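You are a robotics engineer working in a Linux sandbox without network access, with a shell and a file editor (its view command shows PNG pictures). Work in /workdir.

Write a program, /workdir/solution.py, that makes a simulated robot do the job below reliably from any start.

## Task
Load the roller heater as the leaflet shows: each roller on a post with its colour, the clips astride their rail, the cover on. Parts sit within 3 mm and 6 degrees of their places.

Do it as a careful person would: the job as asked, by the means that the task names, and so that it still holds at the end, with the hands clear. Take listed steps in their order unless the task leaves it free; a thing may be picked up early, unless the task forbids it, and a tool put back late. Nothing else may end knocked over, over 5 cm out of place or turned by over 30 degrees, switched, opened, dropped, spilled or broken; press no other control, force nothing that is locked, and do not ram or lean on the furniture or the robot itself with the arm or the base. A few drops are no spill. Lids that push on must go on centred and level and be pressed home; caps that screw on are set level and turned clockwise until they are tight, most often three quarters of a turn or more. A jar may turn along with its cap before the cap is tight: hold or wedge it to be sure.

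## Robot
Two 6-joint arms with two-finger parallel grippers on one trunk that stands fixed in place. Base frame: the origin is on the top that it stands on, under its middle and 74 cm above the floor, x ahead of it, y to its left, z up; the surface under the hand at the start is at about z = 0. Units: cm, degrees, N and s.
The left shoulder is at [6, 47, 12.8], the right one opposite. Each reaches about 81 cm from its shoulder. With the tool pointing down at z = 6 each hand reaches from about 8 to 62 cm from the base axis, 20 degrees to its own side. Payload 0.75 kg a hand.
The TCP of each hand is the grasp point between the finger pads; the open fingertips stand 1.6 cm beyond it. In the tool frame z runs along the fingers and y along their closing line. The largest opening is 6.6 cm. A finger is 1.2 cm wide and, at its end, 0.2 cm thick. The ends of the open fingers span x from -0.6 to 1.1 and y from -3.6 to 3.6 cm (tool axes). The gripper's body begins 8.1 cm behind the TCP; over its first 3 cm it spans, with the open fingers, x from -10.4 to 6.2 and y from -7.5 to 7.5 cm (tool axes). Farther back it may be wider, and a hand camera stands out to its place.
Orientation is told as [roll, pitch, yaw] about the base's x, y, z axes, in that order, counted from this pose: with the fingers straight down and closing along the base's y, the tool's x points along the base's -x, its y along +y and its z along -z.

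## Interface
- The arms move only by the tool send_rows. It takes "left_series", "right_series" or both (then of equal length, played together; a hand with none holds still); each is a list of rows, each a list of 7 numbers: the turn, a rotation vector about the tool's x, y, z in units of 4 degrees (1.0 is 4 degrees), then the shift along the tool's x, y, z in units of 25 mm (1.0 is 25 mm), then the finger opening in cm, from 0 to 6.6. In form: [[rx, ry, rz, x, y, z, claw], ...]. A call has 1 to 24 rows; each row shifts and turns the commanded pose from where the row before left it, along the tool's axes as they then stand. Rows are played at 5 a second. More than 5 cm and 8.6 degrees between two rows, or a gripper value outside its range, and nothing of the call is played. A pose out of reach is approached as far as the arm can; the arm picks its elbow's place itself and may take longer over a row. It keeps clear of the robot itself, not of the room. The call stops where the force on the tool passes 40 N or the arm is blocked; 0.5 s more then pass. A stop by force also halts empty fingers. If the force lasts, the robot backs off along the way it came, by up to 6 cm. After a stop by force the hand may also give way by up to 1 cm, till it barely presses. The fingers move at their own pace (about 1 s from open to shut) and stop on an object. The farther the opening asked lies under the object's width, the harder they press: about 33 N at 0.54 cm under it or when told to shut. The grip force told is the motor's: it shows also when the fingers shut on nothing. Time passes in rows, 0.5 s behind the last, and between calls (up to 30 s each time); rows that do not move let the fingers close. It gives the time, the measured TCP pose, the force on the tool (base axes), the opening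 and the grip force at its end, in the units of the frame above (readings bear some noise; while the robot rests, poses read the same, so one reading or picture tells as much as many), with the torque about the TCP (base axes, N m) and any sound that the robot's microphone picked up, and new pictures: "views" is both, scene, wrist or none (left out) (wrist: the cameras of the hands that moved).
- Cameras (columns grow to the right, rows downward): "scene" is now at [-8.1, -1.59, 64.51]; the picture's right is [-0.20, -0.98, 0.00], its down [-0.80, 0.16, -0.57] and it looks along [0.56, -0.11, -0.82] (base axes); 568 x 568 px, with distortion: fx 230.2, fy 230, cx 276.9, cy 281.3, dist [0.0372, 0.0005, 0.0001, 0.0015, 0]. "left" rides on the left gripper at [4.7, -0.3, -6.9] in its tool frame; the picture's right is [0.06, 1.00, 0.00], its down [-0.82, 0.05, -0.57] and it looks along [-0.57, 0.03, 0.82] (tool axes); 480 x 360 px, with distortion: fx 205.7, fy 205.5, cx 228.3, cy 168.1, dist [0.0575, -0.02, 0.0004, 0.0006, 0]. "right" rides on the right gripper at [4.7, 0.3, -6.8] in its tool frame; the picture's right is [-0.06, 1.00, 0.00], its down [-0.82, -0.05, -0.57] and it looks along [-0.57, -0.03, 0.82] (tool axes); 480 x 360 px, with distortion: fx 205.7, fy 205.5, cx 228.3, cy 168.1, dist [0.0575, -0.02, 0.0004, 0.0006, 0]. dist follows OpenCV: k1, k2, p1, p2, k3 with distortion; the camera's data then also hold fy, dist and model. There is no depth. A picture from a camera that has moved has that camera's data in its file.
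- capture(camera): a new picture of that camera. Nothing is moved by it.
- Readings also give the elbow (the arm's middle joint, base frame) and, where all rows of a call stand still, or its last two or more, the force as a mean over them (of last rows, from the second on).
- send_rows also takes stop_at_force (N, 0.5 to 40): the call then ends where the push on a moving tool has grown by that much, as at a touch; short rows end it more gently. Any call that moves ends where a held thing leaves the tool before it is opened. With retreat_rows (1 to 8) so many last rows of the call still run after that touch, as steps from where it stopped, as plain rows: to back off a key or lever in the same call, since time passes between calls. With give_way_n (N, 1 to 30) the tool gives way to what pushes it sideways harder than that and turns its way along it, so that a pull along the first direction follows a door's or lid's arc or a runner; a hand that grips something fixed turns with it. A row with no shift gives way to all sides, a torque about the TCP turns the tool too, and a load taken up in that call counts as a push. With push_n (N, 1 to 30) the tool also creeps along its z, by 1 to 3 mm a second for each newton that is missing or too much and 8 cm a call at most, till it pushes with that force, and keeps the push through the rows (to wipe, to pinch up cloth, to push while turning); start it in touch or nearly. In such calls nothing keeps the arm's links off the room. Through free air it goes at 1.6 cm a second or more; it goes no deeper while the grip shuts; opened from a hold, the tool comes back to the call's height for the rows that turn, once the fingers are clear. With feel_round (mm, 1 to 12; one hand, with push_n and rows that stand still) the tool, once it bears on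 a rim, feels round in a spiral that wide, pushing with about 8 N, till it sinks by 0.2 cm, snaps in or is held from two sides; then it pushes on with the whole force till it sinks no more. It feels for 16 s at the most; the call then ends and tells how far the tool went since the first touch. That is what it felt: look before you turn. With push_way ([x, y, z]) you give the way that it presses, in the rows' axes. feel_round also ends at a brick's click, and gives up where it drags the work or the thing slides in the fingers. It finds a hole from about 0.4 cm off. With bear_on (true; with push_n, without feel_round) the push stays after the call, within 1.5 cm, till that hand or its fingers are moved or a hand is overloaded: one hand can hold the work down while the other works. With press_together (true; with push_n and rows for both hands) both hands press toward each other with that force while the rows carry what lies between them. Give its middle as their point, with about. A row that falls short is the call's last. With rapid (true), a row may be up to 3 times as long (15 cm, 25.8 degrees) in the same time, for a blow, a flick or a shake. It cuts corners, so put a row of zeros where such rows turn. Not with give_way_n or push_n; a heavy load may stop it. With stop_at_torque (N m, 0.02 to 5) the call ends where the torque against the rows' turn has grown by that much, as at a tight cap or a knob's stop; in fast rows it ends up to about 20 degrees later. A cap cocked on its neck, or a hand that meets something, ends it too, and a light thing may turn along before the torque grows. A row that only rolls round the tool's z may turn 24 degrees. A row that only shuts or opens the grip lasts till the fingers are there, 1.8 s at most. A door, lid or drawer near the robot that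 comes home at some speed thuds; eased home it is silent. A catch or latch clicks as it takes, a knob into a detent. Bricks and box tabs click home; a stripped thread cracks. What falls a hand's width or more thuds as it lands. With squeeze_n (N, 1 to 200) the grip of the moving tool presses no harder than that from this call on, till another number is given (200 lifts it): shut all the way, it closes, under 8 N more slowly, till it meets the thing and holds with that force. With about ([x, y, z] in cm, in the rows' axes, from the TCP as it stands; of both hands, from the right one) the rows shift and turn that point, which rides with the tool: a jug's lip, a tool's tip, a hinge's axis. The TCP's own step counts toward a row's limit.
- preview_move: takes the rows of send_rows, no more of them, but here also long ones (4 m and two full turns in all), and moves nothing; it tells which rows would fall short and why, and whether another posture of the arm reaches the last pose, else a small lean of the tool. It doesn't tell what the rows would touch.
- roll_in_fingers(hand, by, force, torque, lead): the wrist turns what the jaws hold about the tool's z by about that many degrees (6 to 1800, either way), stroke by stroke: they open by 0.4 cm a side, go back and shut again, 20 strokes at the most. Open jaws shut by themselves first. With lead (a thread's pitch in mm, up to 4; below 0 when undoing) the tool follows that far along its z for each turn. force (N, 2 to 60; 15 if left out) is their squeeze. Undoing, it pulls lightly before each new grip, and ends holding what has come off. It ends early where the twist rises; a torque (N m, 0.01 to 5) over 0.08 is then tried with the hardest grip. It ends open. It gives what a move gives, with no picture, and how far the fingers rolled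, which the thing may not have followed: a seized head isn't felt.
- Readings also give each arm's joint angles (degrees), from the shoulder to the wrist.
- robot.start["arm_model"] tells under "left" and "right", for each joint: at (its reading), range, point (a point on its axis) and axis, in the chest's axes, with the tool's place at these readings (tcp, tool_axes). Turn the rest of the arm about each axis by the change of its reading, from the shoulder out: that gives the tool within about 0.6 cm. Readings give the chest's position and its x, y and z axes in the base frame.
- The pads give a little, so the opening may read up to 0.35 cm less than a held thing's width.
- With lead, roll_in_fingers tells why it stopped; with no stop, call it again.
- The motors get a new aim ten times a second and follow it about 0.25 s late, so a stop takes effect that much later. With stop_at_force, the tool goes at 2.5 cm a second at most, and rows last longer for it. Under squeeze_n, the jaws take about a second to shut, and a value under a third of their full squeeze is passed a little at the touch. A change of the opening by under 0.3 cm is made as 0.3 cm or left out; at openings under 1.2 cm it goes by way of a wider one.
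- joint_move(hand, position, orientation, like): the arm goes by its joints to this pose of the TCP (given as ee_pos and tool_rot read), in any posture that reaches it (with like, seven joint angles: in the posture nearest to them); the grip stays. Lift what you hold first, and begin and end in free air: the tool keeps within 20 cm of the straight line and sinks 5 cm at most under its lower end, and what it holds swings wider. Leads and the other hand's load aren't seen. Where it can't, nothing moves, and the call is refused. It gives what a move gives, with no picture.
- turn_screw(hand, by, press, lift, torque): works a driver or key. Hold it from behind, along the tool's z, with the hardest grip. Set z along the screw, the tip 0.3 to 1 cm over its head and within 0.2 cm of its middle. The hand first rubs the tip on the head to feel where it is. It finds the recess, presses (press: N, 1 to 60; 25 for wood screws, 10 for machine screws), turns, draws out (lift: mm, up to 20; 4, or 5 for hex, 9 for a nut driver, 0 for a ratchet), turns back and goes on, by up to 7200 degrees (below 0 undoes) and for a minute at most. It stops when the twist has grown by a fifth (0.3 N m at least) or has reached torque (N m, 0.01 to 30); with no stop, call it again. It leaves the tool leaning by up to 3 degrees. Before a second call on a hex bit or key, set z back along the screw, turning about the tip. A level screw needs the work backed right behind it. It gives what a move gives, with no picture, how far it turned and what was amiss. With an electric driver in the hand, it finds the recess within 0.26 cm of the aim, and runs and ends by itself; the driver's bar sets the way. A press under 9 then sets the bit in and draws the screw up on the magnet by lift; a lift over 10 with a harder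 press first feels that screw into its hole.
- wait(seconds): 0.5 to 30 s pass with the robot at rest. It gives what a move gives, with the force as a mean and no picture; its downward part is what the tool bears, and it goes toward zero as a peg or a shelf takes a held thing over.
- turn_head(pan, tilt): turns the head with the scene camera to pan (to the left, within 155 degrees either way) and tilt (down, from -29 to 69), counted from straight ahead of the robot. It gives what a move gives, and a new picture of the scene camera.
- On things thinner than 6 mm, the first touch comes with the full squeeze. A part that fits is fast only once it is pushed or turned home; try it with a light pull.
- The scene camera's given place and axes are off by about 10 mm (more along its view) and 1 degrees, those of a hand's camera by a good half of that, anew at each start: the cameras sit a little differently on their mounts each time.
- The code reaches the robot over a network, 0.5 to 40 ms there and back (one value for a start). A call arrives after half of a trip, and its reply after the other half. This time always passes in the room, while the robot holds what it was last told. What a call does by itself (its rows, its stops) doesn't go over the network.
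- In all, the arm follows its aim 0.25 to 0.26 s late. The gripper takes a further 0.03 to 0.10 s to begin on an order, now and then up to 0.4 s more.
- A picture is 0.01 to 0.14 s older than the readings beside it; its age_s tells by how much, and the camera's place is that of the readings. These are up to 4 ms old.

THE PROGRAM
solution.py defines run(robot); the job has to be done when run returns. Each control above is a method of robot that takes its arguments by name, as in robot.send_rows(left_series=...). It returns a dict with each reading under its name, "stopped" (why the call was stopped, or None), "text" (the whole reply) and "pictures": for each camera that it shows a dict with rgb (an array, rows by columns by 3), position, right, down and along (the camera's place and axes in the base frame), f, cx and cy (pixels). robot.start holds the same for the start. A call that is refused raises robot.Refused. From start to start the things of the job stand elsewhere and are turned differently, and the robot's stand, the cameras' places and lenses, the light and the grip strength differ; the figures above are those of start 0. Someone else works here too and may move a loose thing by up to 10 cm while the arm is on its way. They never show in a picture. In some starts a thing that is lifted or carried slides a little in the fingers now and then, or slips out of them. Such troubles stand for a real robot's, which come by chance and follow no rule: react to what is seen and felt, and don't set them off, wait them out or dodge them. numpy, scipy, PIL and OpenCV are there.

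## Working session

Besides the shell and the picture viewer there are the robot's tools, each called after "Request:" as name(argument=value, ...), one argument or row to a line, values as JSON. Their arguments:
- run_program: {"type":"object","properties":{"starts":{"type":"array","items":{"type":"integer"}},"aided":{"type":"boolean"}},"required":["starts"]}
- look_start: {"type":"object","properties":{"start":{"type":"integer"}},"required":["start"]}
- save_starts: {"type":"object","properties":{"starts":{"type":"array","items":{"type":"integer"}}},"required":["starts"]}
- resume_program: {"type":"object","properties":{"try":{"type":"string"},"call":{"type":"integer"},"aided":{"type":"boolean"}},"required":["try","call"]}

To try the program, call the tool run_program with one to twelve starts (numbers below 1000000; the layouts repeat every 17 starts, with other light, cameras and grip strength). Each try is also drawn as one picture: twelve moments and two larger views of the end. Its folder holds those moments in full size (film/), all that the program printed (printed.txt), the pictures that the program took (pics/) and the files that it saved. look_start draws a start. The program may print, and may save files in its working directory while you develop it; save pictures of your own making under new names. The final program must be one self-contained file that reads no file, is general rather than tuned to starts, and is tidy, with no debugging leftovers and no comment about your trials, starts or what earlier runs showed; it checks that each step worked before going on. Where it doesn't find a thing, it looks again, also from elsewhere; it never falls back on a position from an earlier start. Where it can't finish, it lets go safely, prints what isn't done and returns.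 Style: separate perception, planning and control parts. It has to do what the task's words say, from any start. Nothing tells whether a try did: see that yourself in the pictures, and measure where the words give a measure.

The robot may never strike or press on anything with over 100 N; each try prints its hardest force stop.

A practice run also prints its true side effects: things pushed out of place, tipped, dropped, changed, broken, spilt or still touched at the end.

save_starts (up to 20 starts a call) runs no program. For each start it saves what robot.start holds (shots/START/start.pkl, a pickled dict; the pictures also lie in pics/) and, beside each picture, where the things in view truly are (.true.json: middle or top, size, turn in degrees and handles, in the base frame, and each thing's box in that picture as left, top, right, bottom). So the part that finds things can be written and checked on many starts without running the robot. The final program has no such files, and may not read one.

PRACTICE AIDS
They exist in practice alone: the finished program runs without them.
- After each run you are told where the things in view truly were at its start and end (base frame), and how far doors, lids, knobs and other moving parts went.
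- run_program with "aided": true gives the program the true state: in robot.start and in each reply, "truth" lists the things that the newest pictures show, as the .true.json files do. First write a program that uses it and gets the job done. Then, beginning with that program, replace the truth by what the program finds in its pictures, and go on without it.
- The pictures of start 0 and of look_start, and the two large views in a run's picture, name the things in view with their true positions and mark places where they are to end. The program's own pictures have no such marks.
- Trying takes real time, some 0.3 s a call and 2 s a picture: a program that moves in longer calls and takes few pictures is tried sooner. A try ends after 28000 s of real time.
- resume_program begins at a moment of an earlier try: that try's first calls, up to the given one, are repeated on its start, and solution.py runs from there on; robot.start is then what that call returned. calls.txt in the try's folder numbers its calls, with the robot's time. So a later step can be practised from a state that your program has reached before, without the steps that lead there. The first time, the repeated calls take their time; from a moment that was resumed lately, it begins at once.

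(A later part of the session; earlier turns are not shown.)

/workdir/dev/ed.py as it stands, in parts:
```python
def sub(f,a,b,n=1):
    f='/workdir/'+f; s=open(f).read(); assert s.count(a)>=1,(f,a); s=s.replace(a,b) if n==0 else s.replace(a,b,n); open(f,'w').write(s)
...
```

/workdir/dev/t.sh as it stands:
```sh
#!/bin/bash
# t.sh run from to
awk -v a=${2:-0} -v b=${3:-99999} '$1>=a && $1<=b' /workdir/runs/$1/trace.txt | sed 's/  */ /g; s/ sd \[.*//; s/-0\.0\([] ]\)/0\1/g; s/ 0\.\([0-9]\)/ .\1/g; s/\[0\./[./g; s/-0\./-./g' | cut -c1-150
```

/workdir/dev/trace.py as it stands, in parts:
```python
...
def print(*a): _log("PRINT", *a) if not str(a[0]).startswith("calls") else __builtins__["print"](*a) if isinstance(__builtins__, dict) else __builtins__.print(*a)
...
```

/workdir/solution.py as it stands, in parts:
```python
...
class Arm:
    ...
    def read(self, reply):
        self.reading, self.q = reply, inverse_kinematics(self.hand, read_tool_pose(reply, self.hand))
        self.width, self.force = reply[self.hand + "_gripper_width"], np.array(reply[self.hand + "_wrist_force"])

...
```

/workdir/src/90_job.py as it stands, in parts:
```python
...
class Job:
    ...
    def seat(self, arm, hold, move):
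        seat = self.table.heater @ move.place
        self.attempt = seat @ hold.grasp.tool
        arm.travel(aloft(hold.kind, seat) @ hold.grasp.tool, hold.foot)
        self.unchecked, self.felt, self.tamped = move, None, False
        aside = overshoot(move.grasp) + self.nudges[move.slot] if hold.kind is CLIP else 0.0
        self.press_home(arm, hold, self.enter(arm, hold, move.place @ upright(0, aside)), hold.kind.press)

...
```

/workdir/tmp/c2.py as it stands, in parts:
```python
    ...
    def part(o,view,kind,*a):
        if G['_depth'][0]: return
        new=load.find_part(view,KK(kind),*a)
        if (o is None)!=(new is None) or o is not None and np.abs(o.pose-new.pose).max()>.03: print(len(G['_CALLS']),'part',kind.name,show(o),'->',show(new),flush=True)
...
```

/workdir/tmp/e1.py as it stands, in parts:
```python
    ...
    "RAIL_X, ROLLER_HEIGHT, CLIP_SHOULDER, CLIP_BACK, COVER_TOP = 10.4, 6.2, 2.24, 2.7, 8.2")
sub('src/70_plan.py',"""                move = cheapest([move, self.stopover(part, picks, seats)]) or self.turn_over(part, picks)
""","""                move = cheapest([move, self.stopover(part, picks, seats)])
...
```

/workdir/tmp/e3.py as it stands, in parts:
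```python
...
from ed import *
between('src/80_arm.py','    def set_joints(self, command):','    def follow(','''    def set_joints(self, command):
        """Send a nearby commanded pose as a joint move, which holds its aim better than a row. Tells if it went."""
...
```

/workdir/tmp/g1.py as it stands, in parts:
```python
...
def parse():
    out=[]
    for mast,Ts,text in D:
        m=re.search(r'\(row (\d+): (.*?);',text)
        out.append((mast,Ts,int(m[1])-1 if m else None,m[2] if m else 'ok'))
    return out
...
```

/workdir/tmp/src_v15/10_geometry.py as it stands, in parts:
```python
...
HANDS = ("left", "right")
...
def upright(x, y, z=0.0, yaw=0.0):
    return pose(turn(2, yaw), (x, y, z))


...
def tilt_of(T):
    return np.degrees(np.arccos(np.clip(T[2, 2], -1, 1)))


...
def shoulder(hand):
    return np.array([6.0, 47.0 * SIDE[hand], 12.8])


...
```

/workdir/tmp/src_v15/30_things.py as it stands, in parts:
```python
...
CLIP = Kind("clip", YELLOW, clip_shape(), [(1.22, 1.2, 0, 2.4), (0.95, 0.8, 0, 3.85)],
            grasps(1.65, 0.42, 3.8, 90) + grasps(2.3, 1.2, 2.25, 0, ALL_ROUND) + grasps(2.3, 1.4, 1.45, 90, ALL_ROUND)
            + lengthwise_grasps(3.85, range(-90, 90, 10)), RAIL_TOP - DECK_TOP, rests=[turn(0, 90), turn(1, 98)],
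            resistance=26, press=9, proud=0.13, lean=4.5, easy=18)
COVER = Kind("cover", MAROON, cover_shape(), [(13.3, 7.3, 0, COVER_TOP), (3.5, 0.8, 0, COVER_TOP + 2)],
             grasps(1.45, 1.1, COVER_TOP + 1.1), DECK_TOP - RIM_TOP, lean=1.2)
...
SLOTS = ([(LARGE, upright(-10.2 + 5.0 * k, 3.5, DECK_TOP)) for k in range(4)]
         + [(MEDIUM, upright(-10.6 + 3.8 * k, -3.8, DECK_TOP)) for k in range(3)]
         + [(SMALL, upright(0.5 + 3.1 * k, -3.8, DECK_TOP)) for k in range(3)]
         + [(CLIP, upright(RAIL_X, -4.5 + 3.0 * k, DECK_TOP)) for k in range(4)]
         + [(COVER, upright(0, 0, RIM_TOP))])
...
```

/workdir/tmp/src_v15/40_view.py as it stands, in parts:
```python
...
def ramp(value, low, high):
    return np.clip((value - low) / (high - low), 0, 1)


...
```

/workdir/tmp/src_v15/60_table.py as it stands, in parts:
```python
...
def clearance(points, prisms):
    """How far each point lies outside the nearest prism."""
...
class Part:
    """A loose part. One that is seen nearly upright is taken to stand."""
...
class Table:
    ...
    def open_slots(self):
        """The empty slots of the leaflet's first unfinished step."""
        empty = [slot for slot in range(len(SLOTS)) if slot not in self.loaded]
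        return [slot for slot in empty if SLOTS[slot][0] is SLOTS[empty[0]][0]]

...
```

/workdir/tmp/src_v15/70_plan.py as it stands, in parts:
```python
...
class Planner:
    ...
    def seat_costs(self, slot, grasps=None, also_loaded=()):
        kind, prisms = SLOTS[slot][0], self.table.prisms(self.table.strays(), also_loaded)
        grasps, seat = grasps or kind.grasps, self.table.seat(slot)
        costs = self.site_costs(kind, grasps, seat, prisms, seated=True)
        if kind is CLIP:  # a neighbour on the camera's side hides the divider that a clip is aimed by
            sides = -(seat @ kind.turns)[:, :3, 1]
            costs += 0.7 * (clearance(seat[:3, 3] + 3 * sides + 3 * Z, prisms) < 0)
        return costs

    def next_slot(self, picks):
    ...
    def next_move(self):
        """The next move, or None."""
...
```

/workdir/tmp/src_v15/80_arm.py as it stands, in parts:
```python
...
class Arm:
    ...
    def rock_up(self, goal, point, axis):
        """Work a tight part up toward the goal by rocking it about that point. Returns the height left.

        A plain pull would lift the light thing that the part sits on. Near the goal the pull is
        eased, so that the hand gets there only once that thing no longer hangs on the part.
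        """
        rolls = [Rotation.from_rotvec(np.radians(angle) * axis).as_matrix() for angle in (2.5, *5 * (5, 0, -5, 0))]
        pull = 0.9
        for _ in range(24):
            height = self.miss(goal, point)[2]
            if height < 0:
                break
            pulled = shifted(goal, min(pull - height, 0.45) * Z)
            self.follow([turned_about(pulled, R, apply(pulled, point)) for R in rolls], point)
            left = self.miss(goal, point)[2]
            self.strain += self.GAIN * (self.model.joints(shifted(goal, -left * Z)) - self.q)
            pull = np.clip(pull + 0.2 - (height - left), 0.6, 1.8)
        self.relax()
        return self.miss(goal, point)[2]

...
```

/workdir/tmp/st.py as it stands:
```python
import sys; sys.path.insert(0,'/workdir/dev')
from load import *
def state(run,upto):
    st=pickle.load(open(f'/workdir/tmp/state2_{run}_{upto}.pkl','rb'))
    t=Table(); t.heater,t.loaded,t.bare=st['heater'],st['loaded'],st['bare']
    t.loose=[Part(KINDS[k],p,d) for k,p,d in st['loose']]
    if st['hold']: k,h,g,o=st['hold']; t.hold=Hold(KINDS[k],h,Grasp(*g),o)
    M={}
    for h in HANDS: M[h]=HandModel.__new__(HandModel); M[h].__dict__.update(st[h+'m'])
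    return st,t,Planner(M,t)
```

Request:
resume_program(
  try="052_start149",
  call=559,
)

```text
start 149: the program ran to its end; ended at 1602 s after 584 calls; force stops 3, the hardest at 40 N; side effects: none; picture: runs/054_start149/film.png
truly, at the start (base frame, cm): roller heater middle [32.7, 0.8, 4.8], turned 148.0 degrees; large roller middle [46.1, 33.2, 3.7], turned -39.0 degrees; large roller middle [40.3, 22.5, 3.7], turned 7.0 degrees; large roller middle [32.8, 29.0, 3.7], turned -90.0 degrees; large roller middle [26.3, 36.5, 3.7], turned -90.0 degrees; medium roller middle [49.4, 26.3, 3.7], turned 44.0 degrees; medium roller middle [35.8, 37.0, 3.7], turned -90.0 degrees; medium roller middle [24.3, 18.0, 3.7], turned -179.0 degrees; small roller middle [40.8, 40.3, 3.7], turned -95.0 degrees; small roller middle [47.0, 18.6, 3.7], turned 167.0 degrees; small roller middle [23.3, 26.2, 3.7], turned -173.0 degrees; roller clip middle [25.7, -26.4, 2.5], turned -2.0 degrees; roller clip middle [33.3, -21.5, 2.5], turned 4.0 degrees; roller clip middle [26.9, -33.9, 2.5], turned -94.0 degrees; roller clip middle [23.9, -42.9, 2.5], turned -45.0 degrees; clear roller cover middle [43.4, -32.5, 5.7], turned -90.0 degrees
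truly, at the end (base frame, cm): roller heater middle [31.2, 1.9, 4.8], turned 148.0 degrees; large roller middle [29.5, -1.2, 8.1], turned -42.0 degrees; large roller middle [38.0, -6.4, 8.1], turned -122.0 degrees; large roller middle [25.2, 1.5, 8.1], turned -144.0 degrees; large roller middle [33.7, -3.8, 8.1], turned 179.0 degrees; medium roller middle [38.9, 1.6, 8.1], turned -2.0 degrees; medium roller middle [35.7, 3.5, 8.1], turned 179.0 degrees; medium roller middle [42.1, -0.4, 8.1], turned 178.0 degrees; small roller middle [32.8, 5.4, 8.1], turned -121.0 degrees; small roller middle [27.4, 8.6, 8.1], turned 148.0 degrees; small roller middle [30.1, 7.0, 8.1], turned -174.0 degrees; roller clip middle [24.7, 11.3, 6.9], turned -31.0 degrees; roller clip middle [33.3, -21.5, 2.5], turned 4.0 degrees; roller clip middle [26.9, -33.9, 2.5], turned -94.0 degrees; roller clip middle [21.5, 6.0, 6.9], turned -31.0 degrees; clear roller cover middle [43.4, -32.5, 5.7], turned -90.0 degrees
calls 584 | 62 SETBACK the right arm stopped short: stopped in row 3 (right hand): the held thing left | 280 SETBACK the right arm stopped short: stopped in row 6 (right hand): the force on the t | 460 SETBACK the right arm stopped short: stopped (right hand): the force on the tool passe | 487 SETBACK the right arm stopped short: stopped in row 4 (right hand): the force on the t
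```

```bash
cd /workdir; dev/t.sh 054_start149 0 600 | grep -E 'PLAN.*held|SETBACK|SITS|FORCED|ROCKED|held clip NONE' | cut -c1-130
```

```text
 0 PLAN ('right', 'clip', 'held', 'grasp', 0, 'pitch 16', 'slot', 11, '[10.4 -1.5 5.0]', 'tilt 0', 'cost 2.2')
 45 SITS 11 [-.9 -.8 0][.03 .03 -.09] n 2 felt -.12
 45 FORCED (5, 8, 3)
 62 SETBACK the right arm stopped short: stopped in row 3 (right hand): the held thing left the tool; the commanded pose is now th
 73 SITS 11 [-6.0 1.2 .4][-.01 .28 1.11] n 2 felt None
 73 FORCED (5, 6, 4)
 89 ROCKED 6 left -.25
 90 PLAN ('right', 'clip', 'held', 'grasp', 0, 'pitch 16', 'slot', None, '[14.0 -10.0 .0]', 'tilt 0', 'cost 8.6')
 116 PLAN ('right', 'clip', 'held', 'grasp', 0, 'pitch 16', 'slot', 11, '[10.4 -1.5 5.0]', 'tilt 0', 'cost 2.2')
 168 SITS 11 [-.3 -1.1 -.5][.04 .07 -.09] n 2 felt -.09
 168 FORCED (6.5, 8, 3)
 190 ROCKED 13 left -.89
 191 PLAN ('right', 'clip', 'held', 'grasp', 0, 'pitch 16', 'slot', None, '[14.0 -10.0 .0]', 'tilt 0', 'cost 8.6')
 218 PLAN ('right', 'clip', 'held', 'grasp', 0, 'pitch 16', 'slot', 11, '[10.4 -1.5 5.0]', 'tilt 0', 'cost 2.2')
 263 SITS 11 [-.2 -1.1 -.3][.03 .07 -.10] n 2 felt -.08
 263 FORCED (5, 8, 3)
 280 SETBACK the right arm stopped short: stopped in row 6 (right hand): the force on the tool passed its limit at 40 N (the readi
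 287 SITS 11 [1.6 1.5 .2][-.04 -.03 .66] n 2 felt None
 287 FORCED (5, 6, 4)
 305 ROCKED 9 left -.07
 306 PLAN ('right', 'clip', 'held', 'grasp', 0, 'pitch 16', 'slot', None, '[16.0 -10.0 .0]', 'tilt 0', 'cost 8.7')
 333 PLAN ('right', 'clip', 'held', 'grasp', 0, 'pitch 16', 'slot', 11, '[10.4 -1.5 5.0]', 'tilt 0', 'cost 2.2')
 379 SITS 11 [.2 1.1 -.4][-.03 .17 .62] n 2 felt .61
 379 FORCED (6.5, 8, 3)
 397 ROCKED 9 left -.51
 398 PLAN ('right', 'clip', 'held', 'grasp', 0, 'pitch 16', 'slot', None, '[16.0 -10.0 .0]', 'tilt 0', 'cost 8.6')
 425 PLAN ('right', 'clip', 'held', 'grasp', 0, 'pitch 16', 'slot', 11, '[10.4 -1.5 5.0]', 'tilt 0', 'cost 2.2')
 460 SETBACK the right arm stopped short: stopped (right hand): the force on the tool passed its limit at 40 N (the readings are f
 467 SITS 11 [-3.0 1.3 0][-.02 -.08 .59] n 2 felt None
 467 FORCED (5, 4, 5)
 487 SETBACK the right arm stopped short: stopped in row 4 (right hand): the force on the tool passed its limit at 40 N (the readi
 494 SITS 11 [4.5 .1 .7][-.05 .18 1.19] n 2 felt None
 494 FORCED (5, 12, 2)
 512 ROCKED 9 left -1.04
 513 PLAN ('right', 'clip', 'held', 'grasp', 0, 'pitch 16', 'slot', None, '[14.0 -6.0 .0]', 'tilt 0', 'cost 9.1')
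 542 PLAN ('left', 'clip', 'held', 'grasp', 0, 'pitch 8', 'slot', 12, '[10.4 1.5 5.0]', 'tilt 0', 'cost 1.0')
 581 SITS 12 [.3 -.7 -.3][.02 .06 -.09] n 2 felt -.07
```

```bash
cd /workdir && python3 - <<'E'
import sys; sys.path.insert(0,'dev')
from ed import *
sub('src/80_arm.py','''        rolls = [Rotation.from_rotvec(np.radians(angle) * axis).as_matrix() for angle in (2.5, *5 * (5, 0, -5, 0))]
''','''        rolls = [Rotation.from_rotvec(np.radians(4.4) * way * axis).as_matrix() for way in 4 * (1, 1, 0, -1, -1, 0)]
''')
sub('src/70_plan.py','''        if kind is CLIP:  # a neighbour on the camera's side hides the divider that a clip is aimed by
            sides = -(seat @ kind.turns)[:, :3, 1]
            costs += 0.7 * (clearance(seat[:3, 3] + 3 * sides + 3 * Z, prisms) < 0)
        return costs
''','''        if kind is not CLIP:
            return costs
        # A neighbour on the camera's side hides the divider that a clip is aimed by, and a stretched arm aims badly.
        hidden = clearance(seat[:3, 3] - 3 * (seat @ kind.turns)[:, :3, 1] + 3 * Z, prisms) < 0
        stretch = np.linalg.norm([(seat[:3, 3] - shoulder(hand))[:2] for hand in HANDS], axis=1)
        return costs + 0.7 * hidden + 12 * ramp(stretch, 54, 59)[:, None, None]
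''')
E
awk 'length>120{print FILENAME": "FNR}' src/*.py; cat > tmp/p149.py <<'E'
import sys; sys.path.insert(0,'/workdir/tmp')
from st import *
st,t,P=state('052_start149',600)
t.hold=None; t.loaded=frozenset(range(10))
t.loose=[p for p in t.loose if p.kind is not CLIP]+[Part(CLIP,upright(x,y,0.5,a)) for x,y,a in((25.7,-26.4,-2),(33.3,-21.5,4),(26.9,-33.9,-94),(23.9,-42.9,-45))]
for name,H in (('13',upright(33.3,.7,0,147)),('5',upright(30,0,0,142)),('10',upright(30.2,1.6,0,-8)),('8',upright(29.6,-3.5,0,9)),('14',upright(32.8,-2.8,0,-2))):
    T=copy.copy(t); T.heater=H; T.loose=[Part(p.kind,p.place) for p in t.loose]; P.table=T; print('layout',name)
    for _ in range(12):
        if not T.open_slots() or SLOTS[T.open_slots()[0]][0] is COVER: break
        t0=time.time(); m=P.next_move(); print('  ',m.hand,m.part.middle[:2].round(),'pitch %.0f'%(180-tilt_of(m.grasp.tool)),'->',m.slot,m.place[:2,3].round(),'cost %.1f'%m.cost,'%.1fs'%(time.time()-t0))
        T.loose.remove(m.part)
        if m.slot is None: T.loose.append(Part(CLIP,m.place))
        else: T.loaded=T.loaded|{m.slot}
E
python3 tmp/p149.py
```

```text
layout 13
   right [ 24. -43.] pitch 0 -> None [14. -4.] cost 7.0 1.0s
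   left [14. -4.] pitch 0 -> 13 [10.  4.] cost 0.9 0.3s
   right [ 26. -26.] pitch 0 -> None [14. -4.] cost 7.0 0.8s
   left [14. -4.] pitch 0 -> 12 [10.  2.] cost 1.0 0.2s
   right [ 27. -34.] pitch 0 -> None [14. -4.] cost 7.0 0.8s
   left [14. -4.] pitch 0 -> 11 [10. -2.] cost 1.9 0.1s
   right [ 33. -22.] pitch 15 -> None [14. -6.] cost 10.7 0.7s
   left [14. -6.] pitch 8 -> 10 [10. -4.] cost 2.8 0.0s
layout 5
   right [ 24. -43.] pitch 0 -> None [14. -4.] cost 7.2 1.0s
   left [14. -4.] pitch 0 -> 11 [10. -2.] cost 2.0 0.3s
   right [ 26. -26.] pitch 0 -> None [14. -8.] cost 7.8 0.8s
   left [14. -8.] pitch 8 -> 10 [10. -4.] cost 2.7 0.2s
   right [ 27. -34.] pitch 8 -> 12 [10.  2.] cost 2.1 0.1s
   right [ 33. -22.] pitch 15 -> None [ 14. -10.] cost 9.0 0.8s
   right [ 14. -10.] pitch 8 -> 13 [10.  4.] cost 1.1 0.0s
layout 10
   right [ 24. -43.] pitch 8 -> 11 [10. -2.] cost 11.3 0.3s
   right [ 27. -34.] pitch 8 -> 10 [10. -4.] cost 3.9 0.2s
   right [ 26. -26.] pitch 0 -> None [ 14. -10.] cost 14.6 0.8s
   left [ 14. -10.] pitch 16 -> 12 [10.  2.] cost 9.5 0.1s
   right [ 33. -22.] pitch 15 -> None [ 14. -10.] cost 12.4 0.7s
   left [ 14. -10.] pitch 16 -> 13 [10.  4.] cost 4.2 0.0s
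layout 8
   right [ 24. -43.] pitch 16 -> 12 [10.  2.] cost 10.3 0.3s
   right [ 27. -34.] pitch 8 -> 11 [10. -2.] cost 6.6 0.2s
   right [ 26. -26.] pitch 8 -> 10 [10. -4.] cost 2.7 0.1s
   right [ 33. -22.] pitch 15 -> None [14. 10.] cost 12.4 0.7s
   left [14. 10.] pitch 8 -> 13 [10.  4.] cost 4.5 0.0s
layout 14
   right [ 26. -26.] pitch 24 -> 13 [10.  4.] cost 15.9 0.3s
   right [ 24. -43.] pitch 16 -> 12 [10.  2.] cost 13.4 0.2s
   right [ 27. -34.] pitch 8 -> 11 [10. -2.] cost 9.0 0.1s
   right [ 33. -22.] pitch 15 -> None [ 24. -16.] cost 10.9 0.7s
   right [ 24. -16.] pitch 8 -> 10 [10. -4.] cost 3.0 0.0s
```

```bash
cd /workdir && cat dev/build.sh && dev/build.sh && wc -l solution.py src/*.py && awk 'length>120' src/*.py | wc -l && python3 -c "import ast;ast.parse(open('solution.py').read())" && mkdir -p tmp/src_v16 && cp src/*.py tmp/src_v16/ && diff -r tmp/src_v15 src
```

```text
#!/bin/bash
cd /workdir; cat src/*.py > solution.py; [ "$1" = final ] || cat dev/trace.py >> solution.py; python3 -c "exec(open('solution.py').read())" && wc -l solution.py
2371 solution.py
  2371 solution.py
   164 src/10_geometry.py
    99 src/20_shape.py
   218 src/30_things.py
   186 src/40_view.py
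    57 src/45_search.py
   238 src/50_find.py
    71 src/55_calib.py
   138 src/60_table.py
   308 src/70_plan.py
   248 src/80_arm.py
   530 src/90_job.py
  4628 total
0
diff -r tmp/src_v15/50_find.py src/50_find.py
122c122
<     """A part between the fingers, which may have slid or swivelled there."""
---
>     """A part between the fingers, which may have slid or swivelled there. A clip can also cant on its flared wings."""
131c131,132
<     swivelled = [tool @ turned_about(inverse(grasp.tool), turn(1, angle), grasp.pinch) for angle in angles]
---
>     swivelled = [tool @ turned_about(inverse(grasp.tool), turn(1, angle) @ turn(0, cant), grasp.pinch)
>                  for angle, cant in itertools.product(angles, (-12, 0, 12) if kind is CLIP else [0])]
diff -r tmp/src_v15/70_plan.py src/70_plan.py
236,239c236,241
<         if kind is CLIP:  # a neighbour on the camera's side hides the divider that a clip is aimed by
<             sides = -(seat @ kind.turns)[:, :3, 1]
<             costs += 0.7 * (clearance(seat[:3, 3] + 3 * sides + 3 * Z, prisms) < 0)
<         return costs
---
>         if kind is not CLIP:
>             return costs
>         # A neighbour on the camera's side hides the divider that a clip is aimed by, and a stretched arm aims badly.
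>         hidden = clearance(seat[:3, 3] - 3 * (seat @ kind.turns)[:, :3, 1] + 3 * Z, prisms) < 0
>         stretch = np.linalg.norm([(seat[:3, 3] - shoulder(hand))[:2] for hand in HANDS], axis=1)
>         return costs + 0.7 * hidden + 12 * ramp(stretch, 54, 59)[:, None, None]
diff -r tmp/src_v15/80_arm.py src/80_arm.py
212c212
<         rolls = [Rotation.from_rotvec(np.radians(angle) * axis).as_matrix() for angle in (2.5, *5 * (5, 0, -5, 0))]
---
>         rolls = [Rotation.from_rotvec(np.radians(4.4) * way * axis).as_matrix() for way in 4 * (1, 1, 0, -1, -1, 0)]
diff -r tmp/src_v15/90_job.py src/90_job.py
296c296
<         self.scout.sight_hold(arm, hold)
---
>         recognised = self.scout.sight_hold(arm, hold) is not None
300c300
<         if height > (1.0 if place is hold.origin else 0.45):
---
>         if height > (0.45 if recognised and place is not hold.origin else 1.0):
```

Request:
run_program(
  starts=[175,178,180,183,184,200],
)

```text
start 175: the program ran to its end; ended at 1045 s after 840 calls; force stops 0; side effects: none; picture: runs/055_start175/film.png
truly, at the start (base frame, cm): roller heater middle [30.5, -0.4, 4.8], turned 142.0 degrees; large roller middle [46.6, 29.3, 3.7], turned -163.0 degrees; large roller middle [40.6, 18.5, 3.7], turned -40.0 degrees; large roller middle [35.6, 28.5, 3.7], turned 129.0 degrees; large roller middle [26.3, 36.5, 3.7], turned -90.0 degrees; medium roller middle [40.2, 39.9, 3.7], turned -172.0 degrees; medium roller middle [35.8, 37.0, 3.7], turned -90.0 degrees; medium roller middle [34.9, 18.7, 3.7], turned -162.0 degrees; small roller middle [49.2, 40.4, 3.7], turned -45.0 degrees; small roller middle [45.1, 34.8, 3.7], turned 17.0 degrees; small roller middle [28.5, 28.3, 3.7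], turned 5.0 degrees; roller clip middle [23.6, -21.7, 2.5], turned 146.0 degrees; roller clip middle [32.0, -28.0, 2.5], turned 133.0 degrees; roller clip middle [26.4, -34.6, 2.5], turned -91.0 degrees; roller clip middle [26.2, -40.6, 2.5], turned -91.0 degrees; clear roller cover middle [43.0, -31.9, 5.7], turned -91.0 degrees
truly, at the end (base frame, cm): roller heater middle [30.5, -0.4, 4.8], turned 142.0 degrees; large roller middle [24.5, -0.2, 8.1], turned -121.0 degrees; large roller middle [28.5, -3.3, 8.1], turned -85.0 degrees; large roller middle [32.4, -6.4, 8.1], turned 101.0 degrees; large roller middle [36.4, -9.4, 8.1], turned -171.0 degrees; medium roller middle [38.2, -1.6, 8.1], turned 159.0 degrees; medium roller middle [35.2, 0.7, 8.1], turned 176.0 degrees; medium roller middle [41.2, -3.9, 8.1], turned 174.0 degrees; small roller middle [27.5, 6.7, 8.1], turned -106.0 degrees; small roller middle [32.5, 2.8, 8.1], turned -23.0 degrees; small roller middle [30.0, 4.8, 8.1], turned -33.0 degrees; roller clip middle [21.4, 4.9, 6.9], turned 142.0 degrees; roller clip middle [19.5, 2.5, 6.9], turned 143.0 degrees; roller clip middle [23.2, 7.1, 6.9], turned -38.0 degrees; roller clip middle [25.0, 9.5, 6.9], turned -36.0 degrees; clear roller cover middle [30.6, -0.4, 9.4], turned -38.0 degrees
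calls 840 | 565 SETBACK a clip has moved | 688 SETBACK a clip has moved

start 178: the program ran to its end; ended at 881 s after 764 calls; force stops 1, the hardest at 40 N; side effects: none; picture: runs/055_start178/film.png
truly, at the start (base frame, cm): roller heater middle [29.6, -3.5, 4.8], turned 9.0 degrees; large roller middle [41.5, 35.1, 3.7], turned -83.0 degrees; large roller middle [40.5, 23.8, 3.7], turned -154.0 degrees; large roller middle [31.6, 27.3, 3.7], turned -36.0 degrees; large roller middle [26.3, 36.5, 3.7], turned -90.0 degrees; medium roller middle [49.0, 21.4, 3.7], turned 6.0 degrees; medium roller middle [35.8, 37.0, 3.7], turned -90.0 degrees; medium roller middle [28.2, 18.5, 3.7], turned -112.0 degrees; small roller middle [52.7, 36.5, 3.1], turned -46.0 degrees; small roller middle [26.1, 30.2, 3.7], turned 38.0 degrees; small roller middle [28.0, 9.2, 3.1], turned 87.0 degrees; roller clip middle [31.3, -24.4, 2.5], turned -114.0 degrees; roller clip middle [24.5, -28.3, 2.5], turned -12.0 degrees; roller clip middle [26.8, -35.3, 2.5], turned 5.0 degrees; roller clip middle [26.0, -43.3, 2.5], turned -91.0 degrees; clear roller cover middle [42.7, -34.5, 5.7], turned -91.0 degrees
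truly, at the end (base frame, cm): roller heater middle [29.6, -3.7, 4.8], turned 9.0 degrees; large roller middle [19.0, -1.8, 8.1], turned 156.0 degrees; large roller middle [23.9, -1.0, 8.1], turned 155.0 degrees; large roller middle [33.8, 0.5, 8.1], turned -85.0 degrees; large roller middle [28.9, -0.3, 8.1], turned -171.0 degrees; medium roller middle [19.7, -9.0, 8.1], turned -22.0 degrees; medium roller middle [27.2, -7.9, 8.1], turned -140.0 degrees; medium roller middle [23.5, -8.5, 8.1], turned -98.0 degrees; small roller middle [30.7, -7.3, 8.1], turned -123.0 degrees; small roller middle [33.7, -6.9, 8.1], turned 69.0 degrees; small roller middle [36.9, -6.3, 8.1], turned 69.0 degrees; roller clip middle [39.2, 2.4, 6.9], turned 9.0 degrees; roller clip middle [39.7, -0.6, 6.9], turned 9.0 degrees; roller clip middle [40.1, -3.5, 6.9], turned 8.0 degrees; roller clip middle [40.6, -6.5, 6.9], turned 8.0 degrees; clear roller cover middle [29.6, -3.7, 9.4], turned 9.0 degrees
calls 764 | 553 SETBACK a clip has moved | 701 SETBACK the left arm stopped short: stopped (left hand): the force on the tool passed  | 721 SETBACK the right arm stopped short: stopped in row 7 (right hand): the held thing lef

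start 180: the program ran to its end; ended at 981 s after 809 calls; force stops 0; side effects: none; picture: runs/055_start180/film.png
truly, at the start (base frame, cm): roller heater middle [30.2, 1.6, 4.8], turned -8.0 degrees; large roller middle [43.3, 37.4, 3.7], turned -42.0 degrees; large roller middle [33.6, 22.6, 3.7], turned -46.0 degrees; large roller middle [32.8, 29.0, 3.7], turned -90.0 degrees; large roller middle [26.3, 36.5, 3.7], turned -90.0 degrees; medium roller middle [45.1, 25.7, 3.7], turned -139.0 degrees; medium roller middle [35.8, 37.0, 3.7], turned -90.0 degrees; medium roller middle [23.3, 20.9, 3.7], turned -53.0 degrees; small roller middle [50.4, 43.4, 3.1], turned 75.0 degrees; small roller middle [44.9, 31.9, 3.7], turned 80.0 degrees; small roller middle [28.2, 25.9, 3.7], turned -108.0 degrees; roller clip middle [32.4, -23.0, 2.5], turned 100.0 degrees; roller clip middle [41.5, -13.7, 1.9], turned 147.0 degrees; roller clip middle [26.8, -35.5, 2.5], turned -90.0 degrees; roller clip middle [18.4, -43.4, 1.9], turned -9.0 degrees; clear roller cover middle [43.4, -32.5, 5.7], turned -90.0 degrees
truly, at the end (base frame, cm): roller heater middle [30.2, 1.6, 4.8], turned -8.0 degrees; large roller middle [35.4, 4.4, 8.1], turned 36.0 degrees; large roller middle [20.5, 6.5, 8.1], turned -95.0 degrees; large roller middle [30.5, 5.2, 8.1], turned 177.0 degrees; large roller middle [25.5, 5.8, 8.1], turned -45.0 degrees; medium roller middle [26.7, -1.7, 8.1], turned -147.0 degrees; medium roller middle [22.9, -1.1, 8.1], turned -163.0 degrees; medium roller middle [19.2, -0.6, 8.1], turned -102.0 degrees; small roller middle [30.1, -2.2, 8.1], turned 47.0 degrees; small roller middle [36.3, -3.1, 8.1], turned 51.0 degrees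; small roller middle [33.2, -2.7, 8.1], turned -100.0 degrees; roller clip middle [39.8, -4.3, 6.9], turned 172.0 degrees; roller clip middle [40.7, 1.6, 7.0], turned 171.0 degrees; roller clip middle [40.3, -1.3, 6.9], turned -6.0 degrees; roller clip middle [41.1, 4.6, 7.0], turned 172.0 degrees; clear roller cover middle [30.2, 1.7, 9.4], turned 172.0 degrees
calls 809 | 52 SETBACK a large purple roller is not where it was | 216 SETBACK the left arm stopped short: stopped in row 7 (left hand): the held thing left

start 183: the program ran to its end; ended at 1035 s after 851 calls; force stops 0; side effects: none; picture: runs/055_start183/film.png
truly, at the start (base frame, cm): roller heater middle [32.7, 0.8, 4.8], turned 148.0 degrees; large roller middle [46.1, 33.2, 3.7], turned -39.0 degrees; large roller middle [40.3, 22.5, 3.7], turned 7.0 degrees; large roller middle [32.8, 29.0, 3.7], turned -90.0 degrees; large roller middle [26.3, 36.5, 3.7], turned -90.0 degrees; medium roller middle [49.4, 26.3, 3.7], turned 44.0 degrees; medium roller middle [35.8, 37.0, 3.7], turned -90.0 degrees; medium roller middle [24.3, 18.0, 3.7], turned -179.0 degrees; small roller middle [40.8, 40.3, 3.7], turned -95.0 degrees; small roller middle [47.0, 18.6, 3.7], turned 167.0 degrees; small roller middle [23.3, 26.2, 3.7], turned -173.0 degrees; roller clip middle [25.7, -26.4, 2.5], turned -2.0 degrees; roller clip middle [33.3, -21.5, 2.5], turned 4.0 degrees; roller clip middle [26.9, -33.9, 2.5], turned -94.0 degrees; roller clip middle [23.9, -42.9, 2.5], turned -45.0 degrees; clear roller cover middle [43.4, -32.5, 5.7], turned -90.0 degrees
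truly, at the end (base frame, cm): roller heater middle [32.7, 0.8, 4.8], turned 147.0 degrees; large roller middle [31.0, -2.2, 8.1], turned -60.0 degrees; large roller middle [35.2, -5.0, 8.1], turned -78.0 degrees; large roller middle [39.5, -7.7, 8.1], turned 138.0 degrees; large roller middle [26.8, 0.3, 8.1], turned -162.0 degrees; medium roller middle [40.5, 0.3, 8.1], turned 11.0 degrees; medium roller middle [37.3, 2.3, 8.1], turned -173.0 degrees; medium roller middle [43.7, -1.7, 8.1], turned 179.0 degrees; small roller middle [34.4, 4.2, 8.1], turned -117.0 degrees; small roller middle [29.1, 7.6, 8.1], turned -69.0 degrees; small roller middle [31.7, 5.9, 8.1], turned 164.0 degrees; roller clip middle [24.7, 7.5, 6.9], turned -32.0 degrees; roller clip middle [21.6, 2.6, 7.0], turned -32.0 degrees; roller clip middle [23.1, 5.0, 6.9], turned -32.0 degrees; roller clip middle [26.3, 10.1, 7.0], turned -31.0 degrees; clear roller cover middle [32.8, 0.7, 9.4], turned -32.0 degrees
calls 851 | 62 SETBACK a large purple roller is not where it was | 664 SETBACK a clip has moved

start 184: the program ran to its end; ended at 893 s after 811 calls; force stops 2, the hardest at 40 N; side effects: none; picture: runs/055_start184/film.png
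truly, at the start (base frame, cm): roller heater middle [32.8, -2.8, 4.8], turned -2.0 degrees; large roller middle [46.3, 33.7, 3.7], turned 19.0 degrees; large roller middle [40.1, 23.0, 3.7], turned 22.0 degrees; large roller middle [38.6, 11.7, 3.1], turned -163.0 degrees; large roller middle [26.3, 36.5, 3.7], turned -90.0 degrees; medium roller middle [46.4, 25.7, 3.7], turned 14.0 degrees; medium roller middle [35.8, 37.0, 3.7], turned -90.0 degrees; medium roller middle [33.0, 11.8, 3.1], turned -91.0 degrees; small roller middle [46.4, 18.0, 3.7], turned -173.0 degrees; small roller middle [39.8, 30.0, 3.7], turned -90.0 degrees; small roller middle [32.7, 21.2, 3.7], turned -90.0 degrees; roller clip middle [23.6, -22.9, 2.5], turned 165.0 degrees; roller clip middle [32.7, -21.6, 2.5], turned -151.0 degrees; roller clip middle [26.8, -35.5, 2.5], turned -90.0 degrees; roller clip middle [24.3, -39.8, 2.5], turned 144.0 degrees; clear roller cover middle [43.4, -32.5, 5.7], turned -90.0 degrees
truly, at the end (base frame, cm): roller heater middle [32.8, -2.6, 4.8], turned -1.0 degrees; large roller middle [32.8, 0.8, 8.1], turned -73.0 degrees; large roller middle [37.8, 0.7, 8.1], turned 56.0 degrees; large roller middle [27.8, 0.9, 8.1], turned -154.0 degrees; large roller middle [22.7, 1.1, 8.1], turned -151.0 degrees; medium roller middle [22.1, -6.2, 8.1], turned 14.0 degrees; medium roller middle [29.8, -6.3, 8.1], turned -121.0 degrees; medium roller middle [25.9, -6.3, 8.1], turned -71.0 degrees; small roller middle [36.3, -6.5, 8.1], turned -178.0 degrees; small roller middle [39.5, -6.6, 8.1], turned -121.0 degrees; small roller middle [33.2, -6.4, 8.1], turned -68.0 degrees; roller clip middle [43.3, 1.6, 6.9], turned 178.0 degrees; roller clip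 middle [43.1, -7.3, 6.9], turned -1.0 degrees; roller clip middle [43.2, -4.4, 6.9], turned -2.0 degrees; roller clip middle [43.3, -1.4, 6.9], turned 178.0 degrees; clear roller cover middle [32.8, -2.6, 9.4], turned 178.0 degrees
calls 811 | 423 SETBACK the left arm stopped short: stopped in row 1 (left hand): the force on the too | 432 SETBACK a clip has moved | 688 SETBACK the right arm stopped short: stopped (right hand): the force on the tool passe

start 200: the program ran to its end; ended at 1071 s after 864 calls; force stops 0; side effects: none; picture: runs/055_start200/film.png
truly, at the start (base frame, cm): roller heater middle [32.7, 0.8, 4.8], turned 148.0 degrees; large roller middle [46.1, 33.2, 3.7], turned -39.0 degrees; large roller middle [40.3, 22.5, 3.7], turned 6.0 degrees; large roller middle [32.8, 29.0, 3.7], turned -90.0 degrees; large roller middle [26.3, 36.5, 3.7], turned -90.0 degrees; medium roller middle [49.4, 26.3, 3.7], turned 44.0 degrees; medium roller middle [35.8, 37.0, 3.7], turned -90.0 degrees; medium roller middle [24.3, 18.0, 3.7], turned -179.0 degrees; small roller middle [40.8, 40.3, 3.7], turned -95.0 degrees; small roller middle [47.0, 18.6, 3.7], turned 167.0 degrees; small roller middle [23.3, 26.2, 3.7], turned -173.0 degrees; roller clip middle [25.7, -26.4, 2.5], turned -2.0 degrees; roller clip middle [33.3, -21.5, 2.5], turned 4.0 degrees; roller clip middle [26.9, -33.9, 2.5], turned -94.0 degrees; roller clip middle [23.9, -42.9, 2.5], turned -45.0 degrees; clear roller cover middle [43.4, -32.5, 5.7], turned -90.0 degrees
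truly, at the end (base frame, cm): roller heater middle [32.7, 0.8, 4.8], turned 147.0 degrees; large roller middle [26.8, 0.4, 8.1], turned -1.0 degrees; large roller middle [35.2, -4.9, 8.1], turned -77.0 degrees; large roller middle [31.0, -2.2, 8.1], turned -123.0 degrees; large roller middle [39.4, -7.6, 8.1], turned 96.0 degrees; medium roller middle [40.5, 0.4, 8.1], turned 11.0 degrees; medium roller middle [43.7, -1.7, 8.1], turned -125.0 degrees; medium roller middle [37.3, 2.3, 8.1], turned 163.0 degrees; small roller middle [34.3, 4.3, 8.1], turned -113.0 degrees; small roller middle [29.0, 7.6, 8.1], turned 158.0 degrees; small roller middle [31.7, 5.9, 8.1], turned 164.0 degrees; roller clip middle [21.5, 2.5, 6.9], turned -32.0 degrees; roller clip middle [26.3, 10.1, 6.9], turned -33.0 degrees; roller clip middle [23.1, 5.0, 6.9], turned -32.0 degrees; roller clip middle [24.7, 7.5, 7.0], turned -32.0 degrees; clear roller cover middle [32.8, 0.8, 9.4], turned -32.0 degrees
calls 864 | 73 SETBACK the left arm stopped short: stopped in row 7 (left hand): the held thing left t | 670 SETBACK a clip has moved
```

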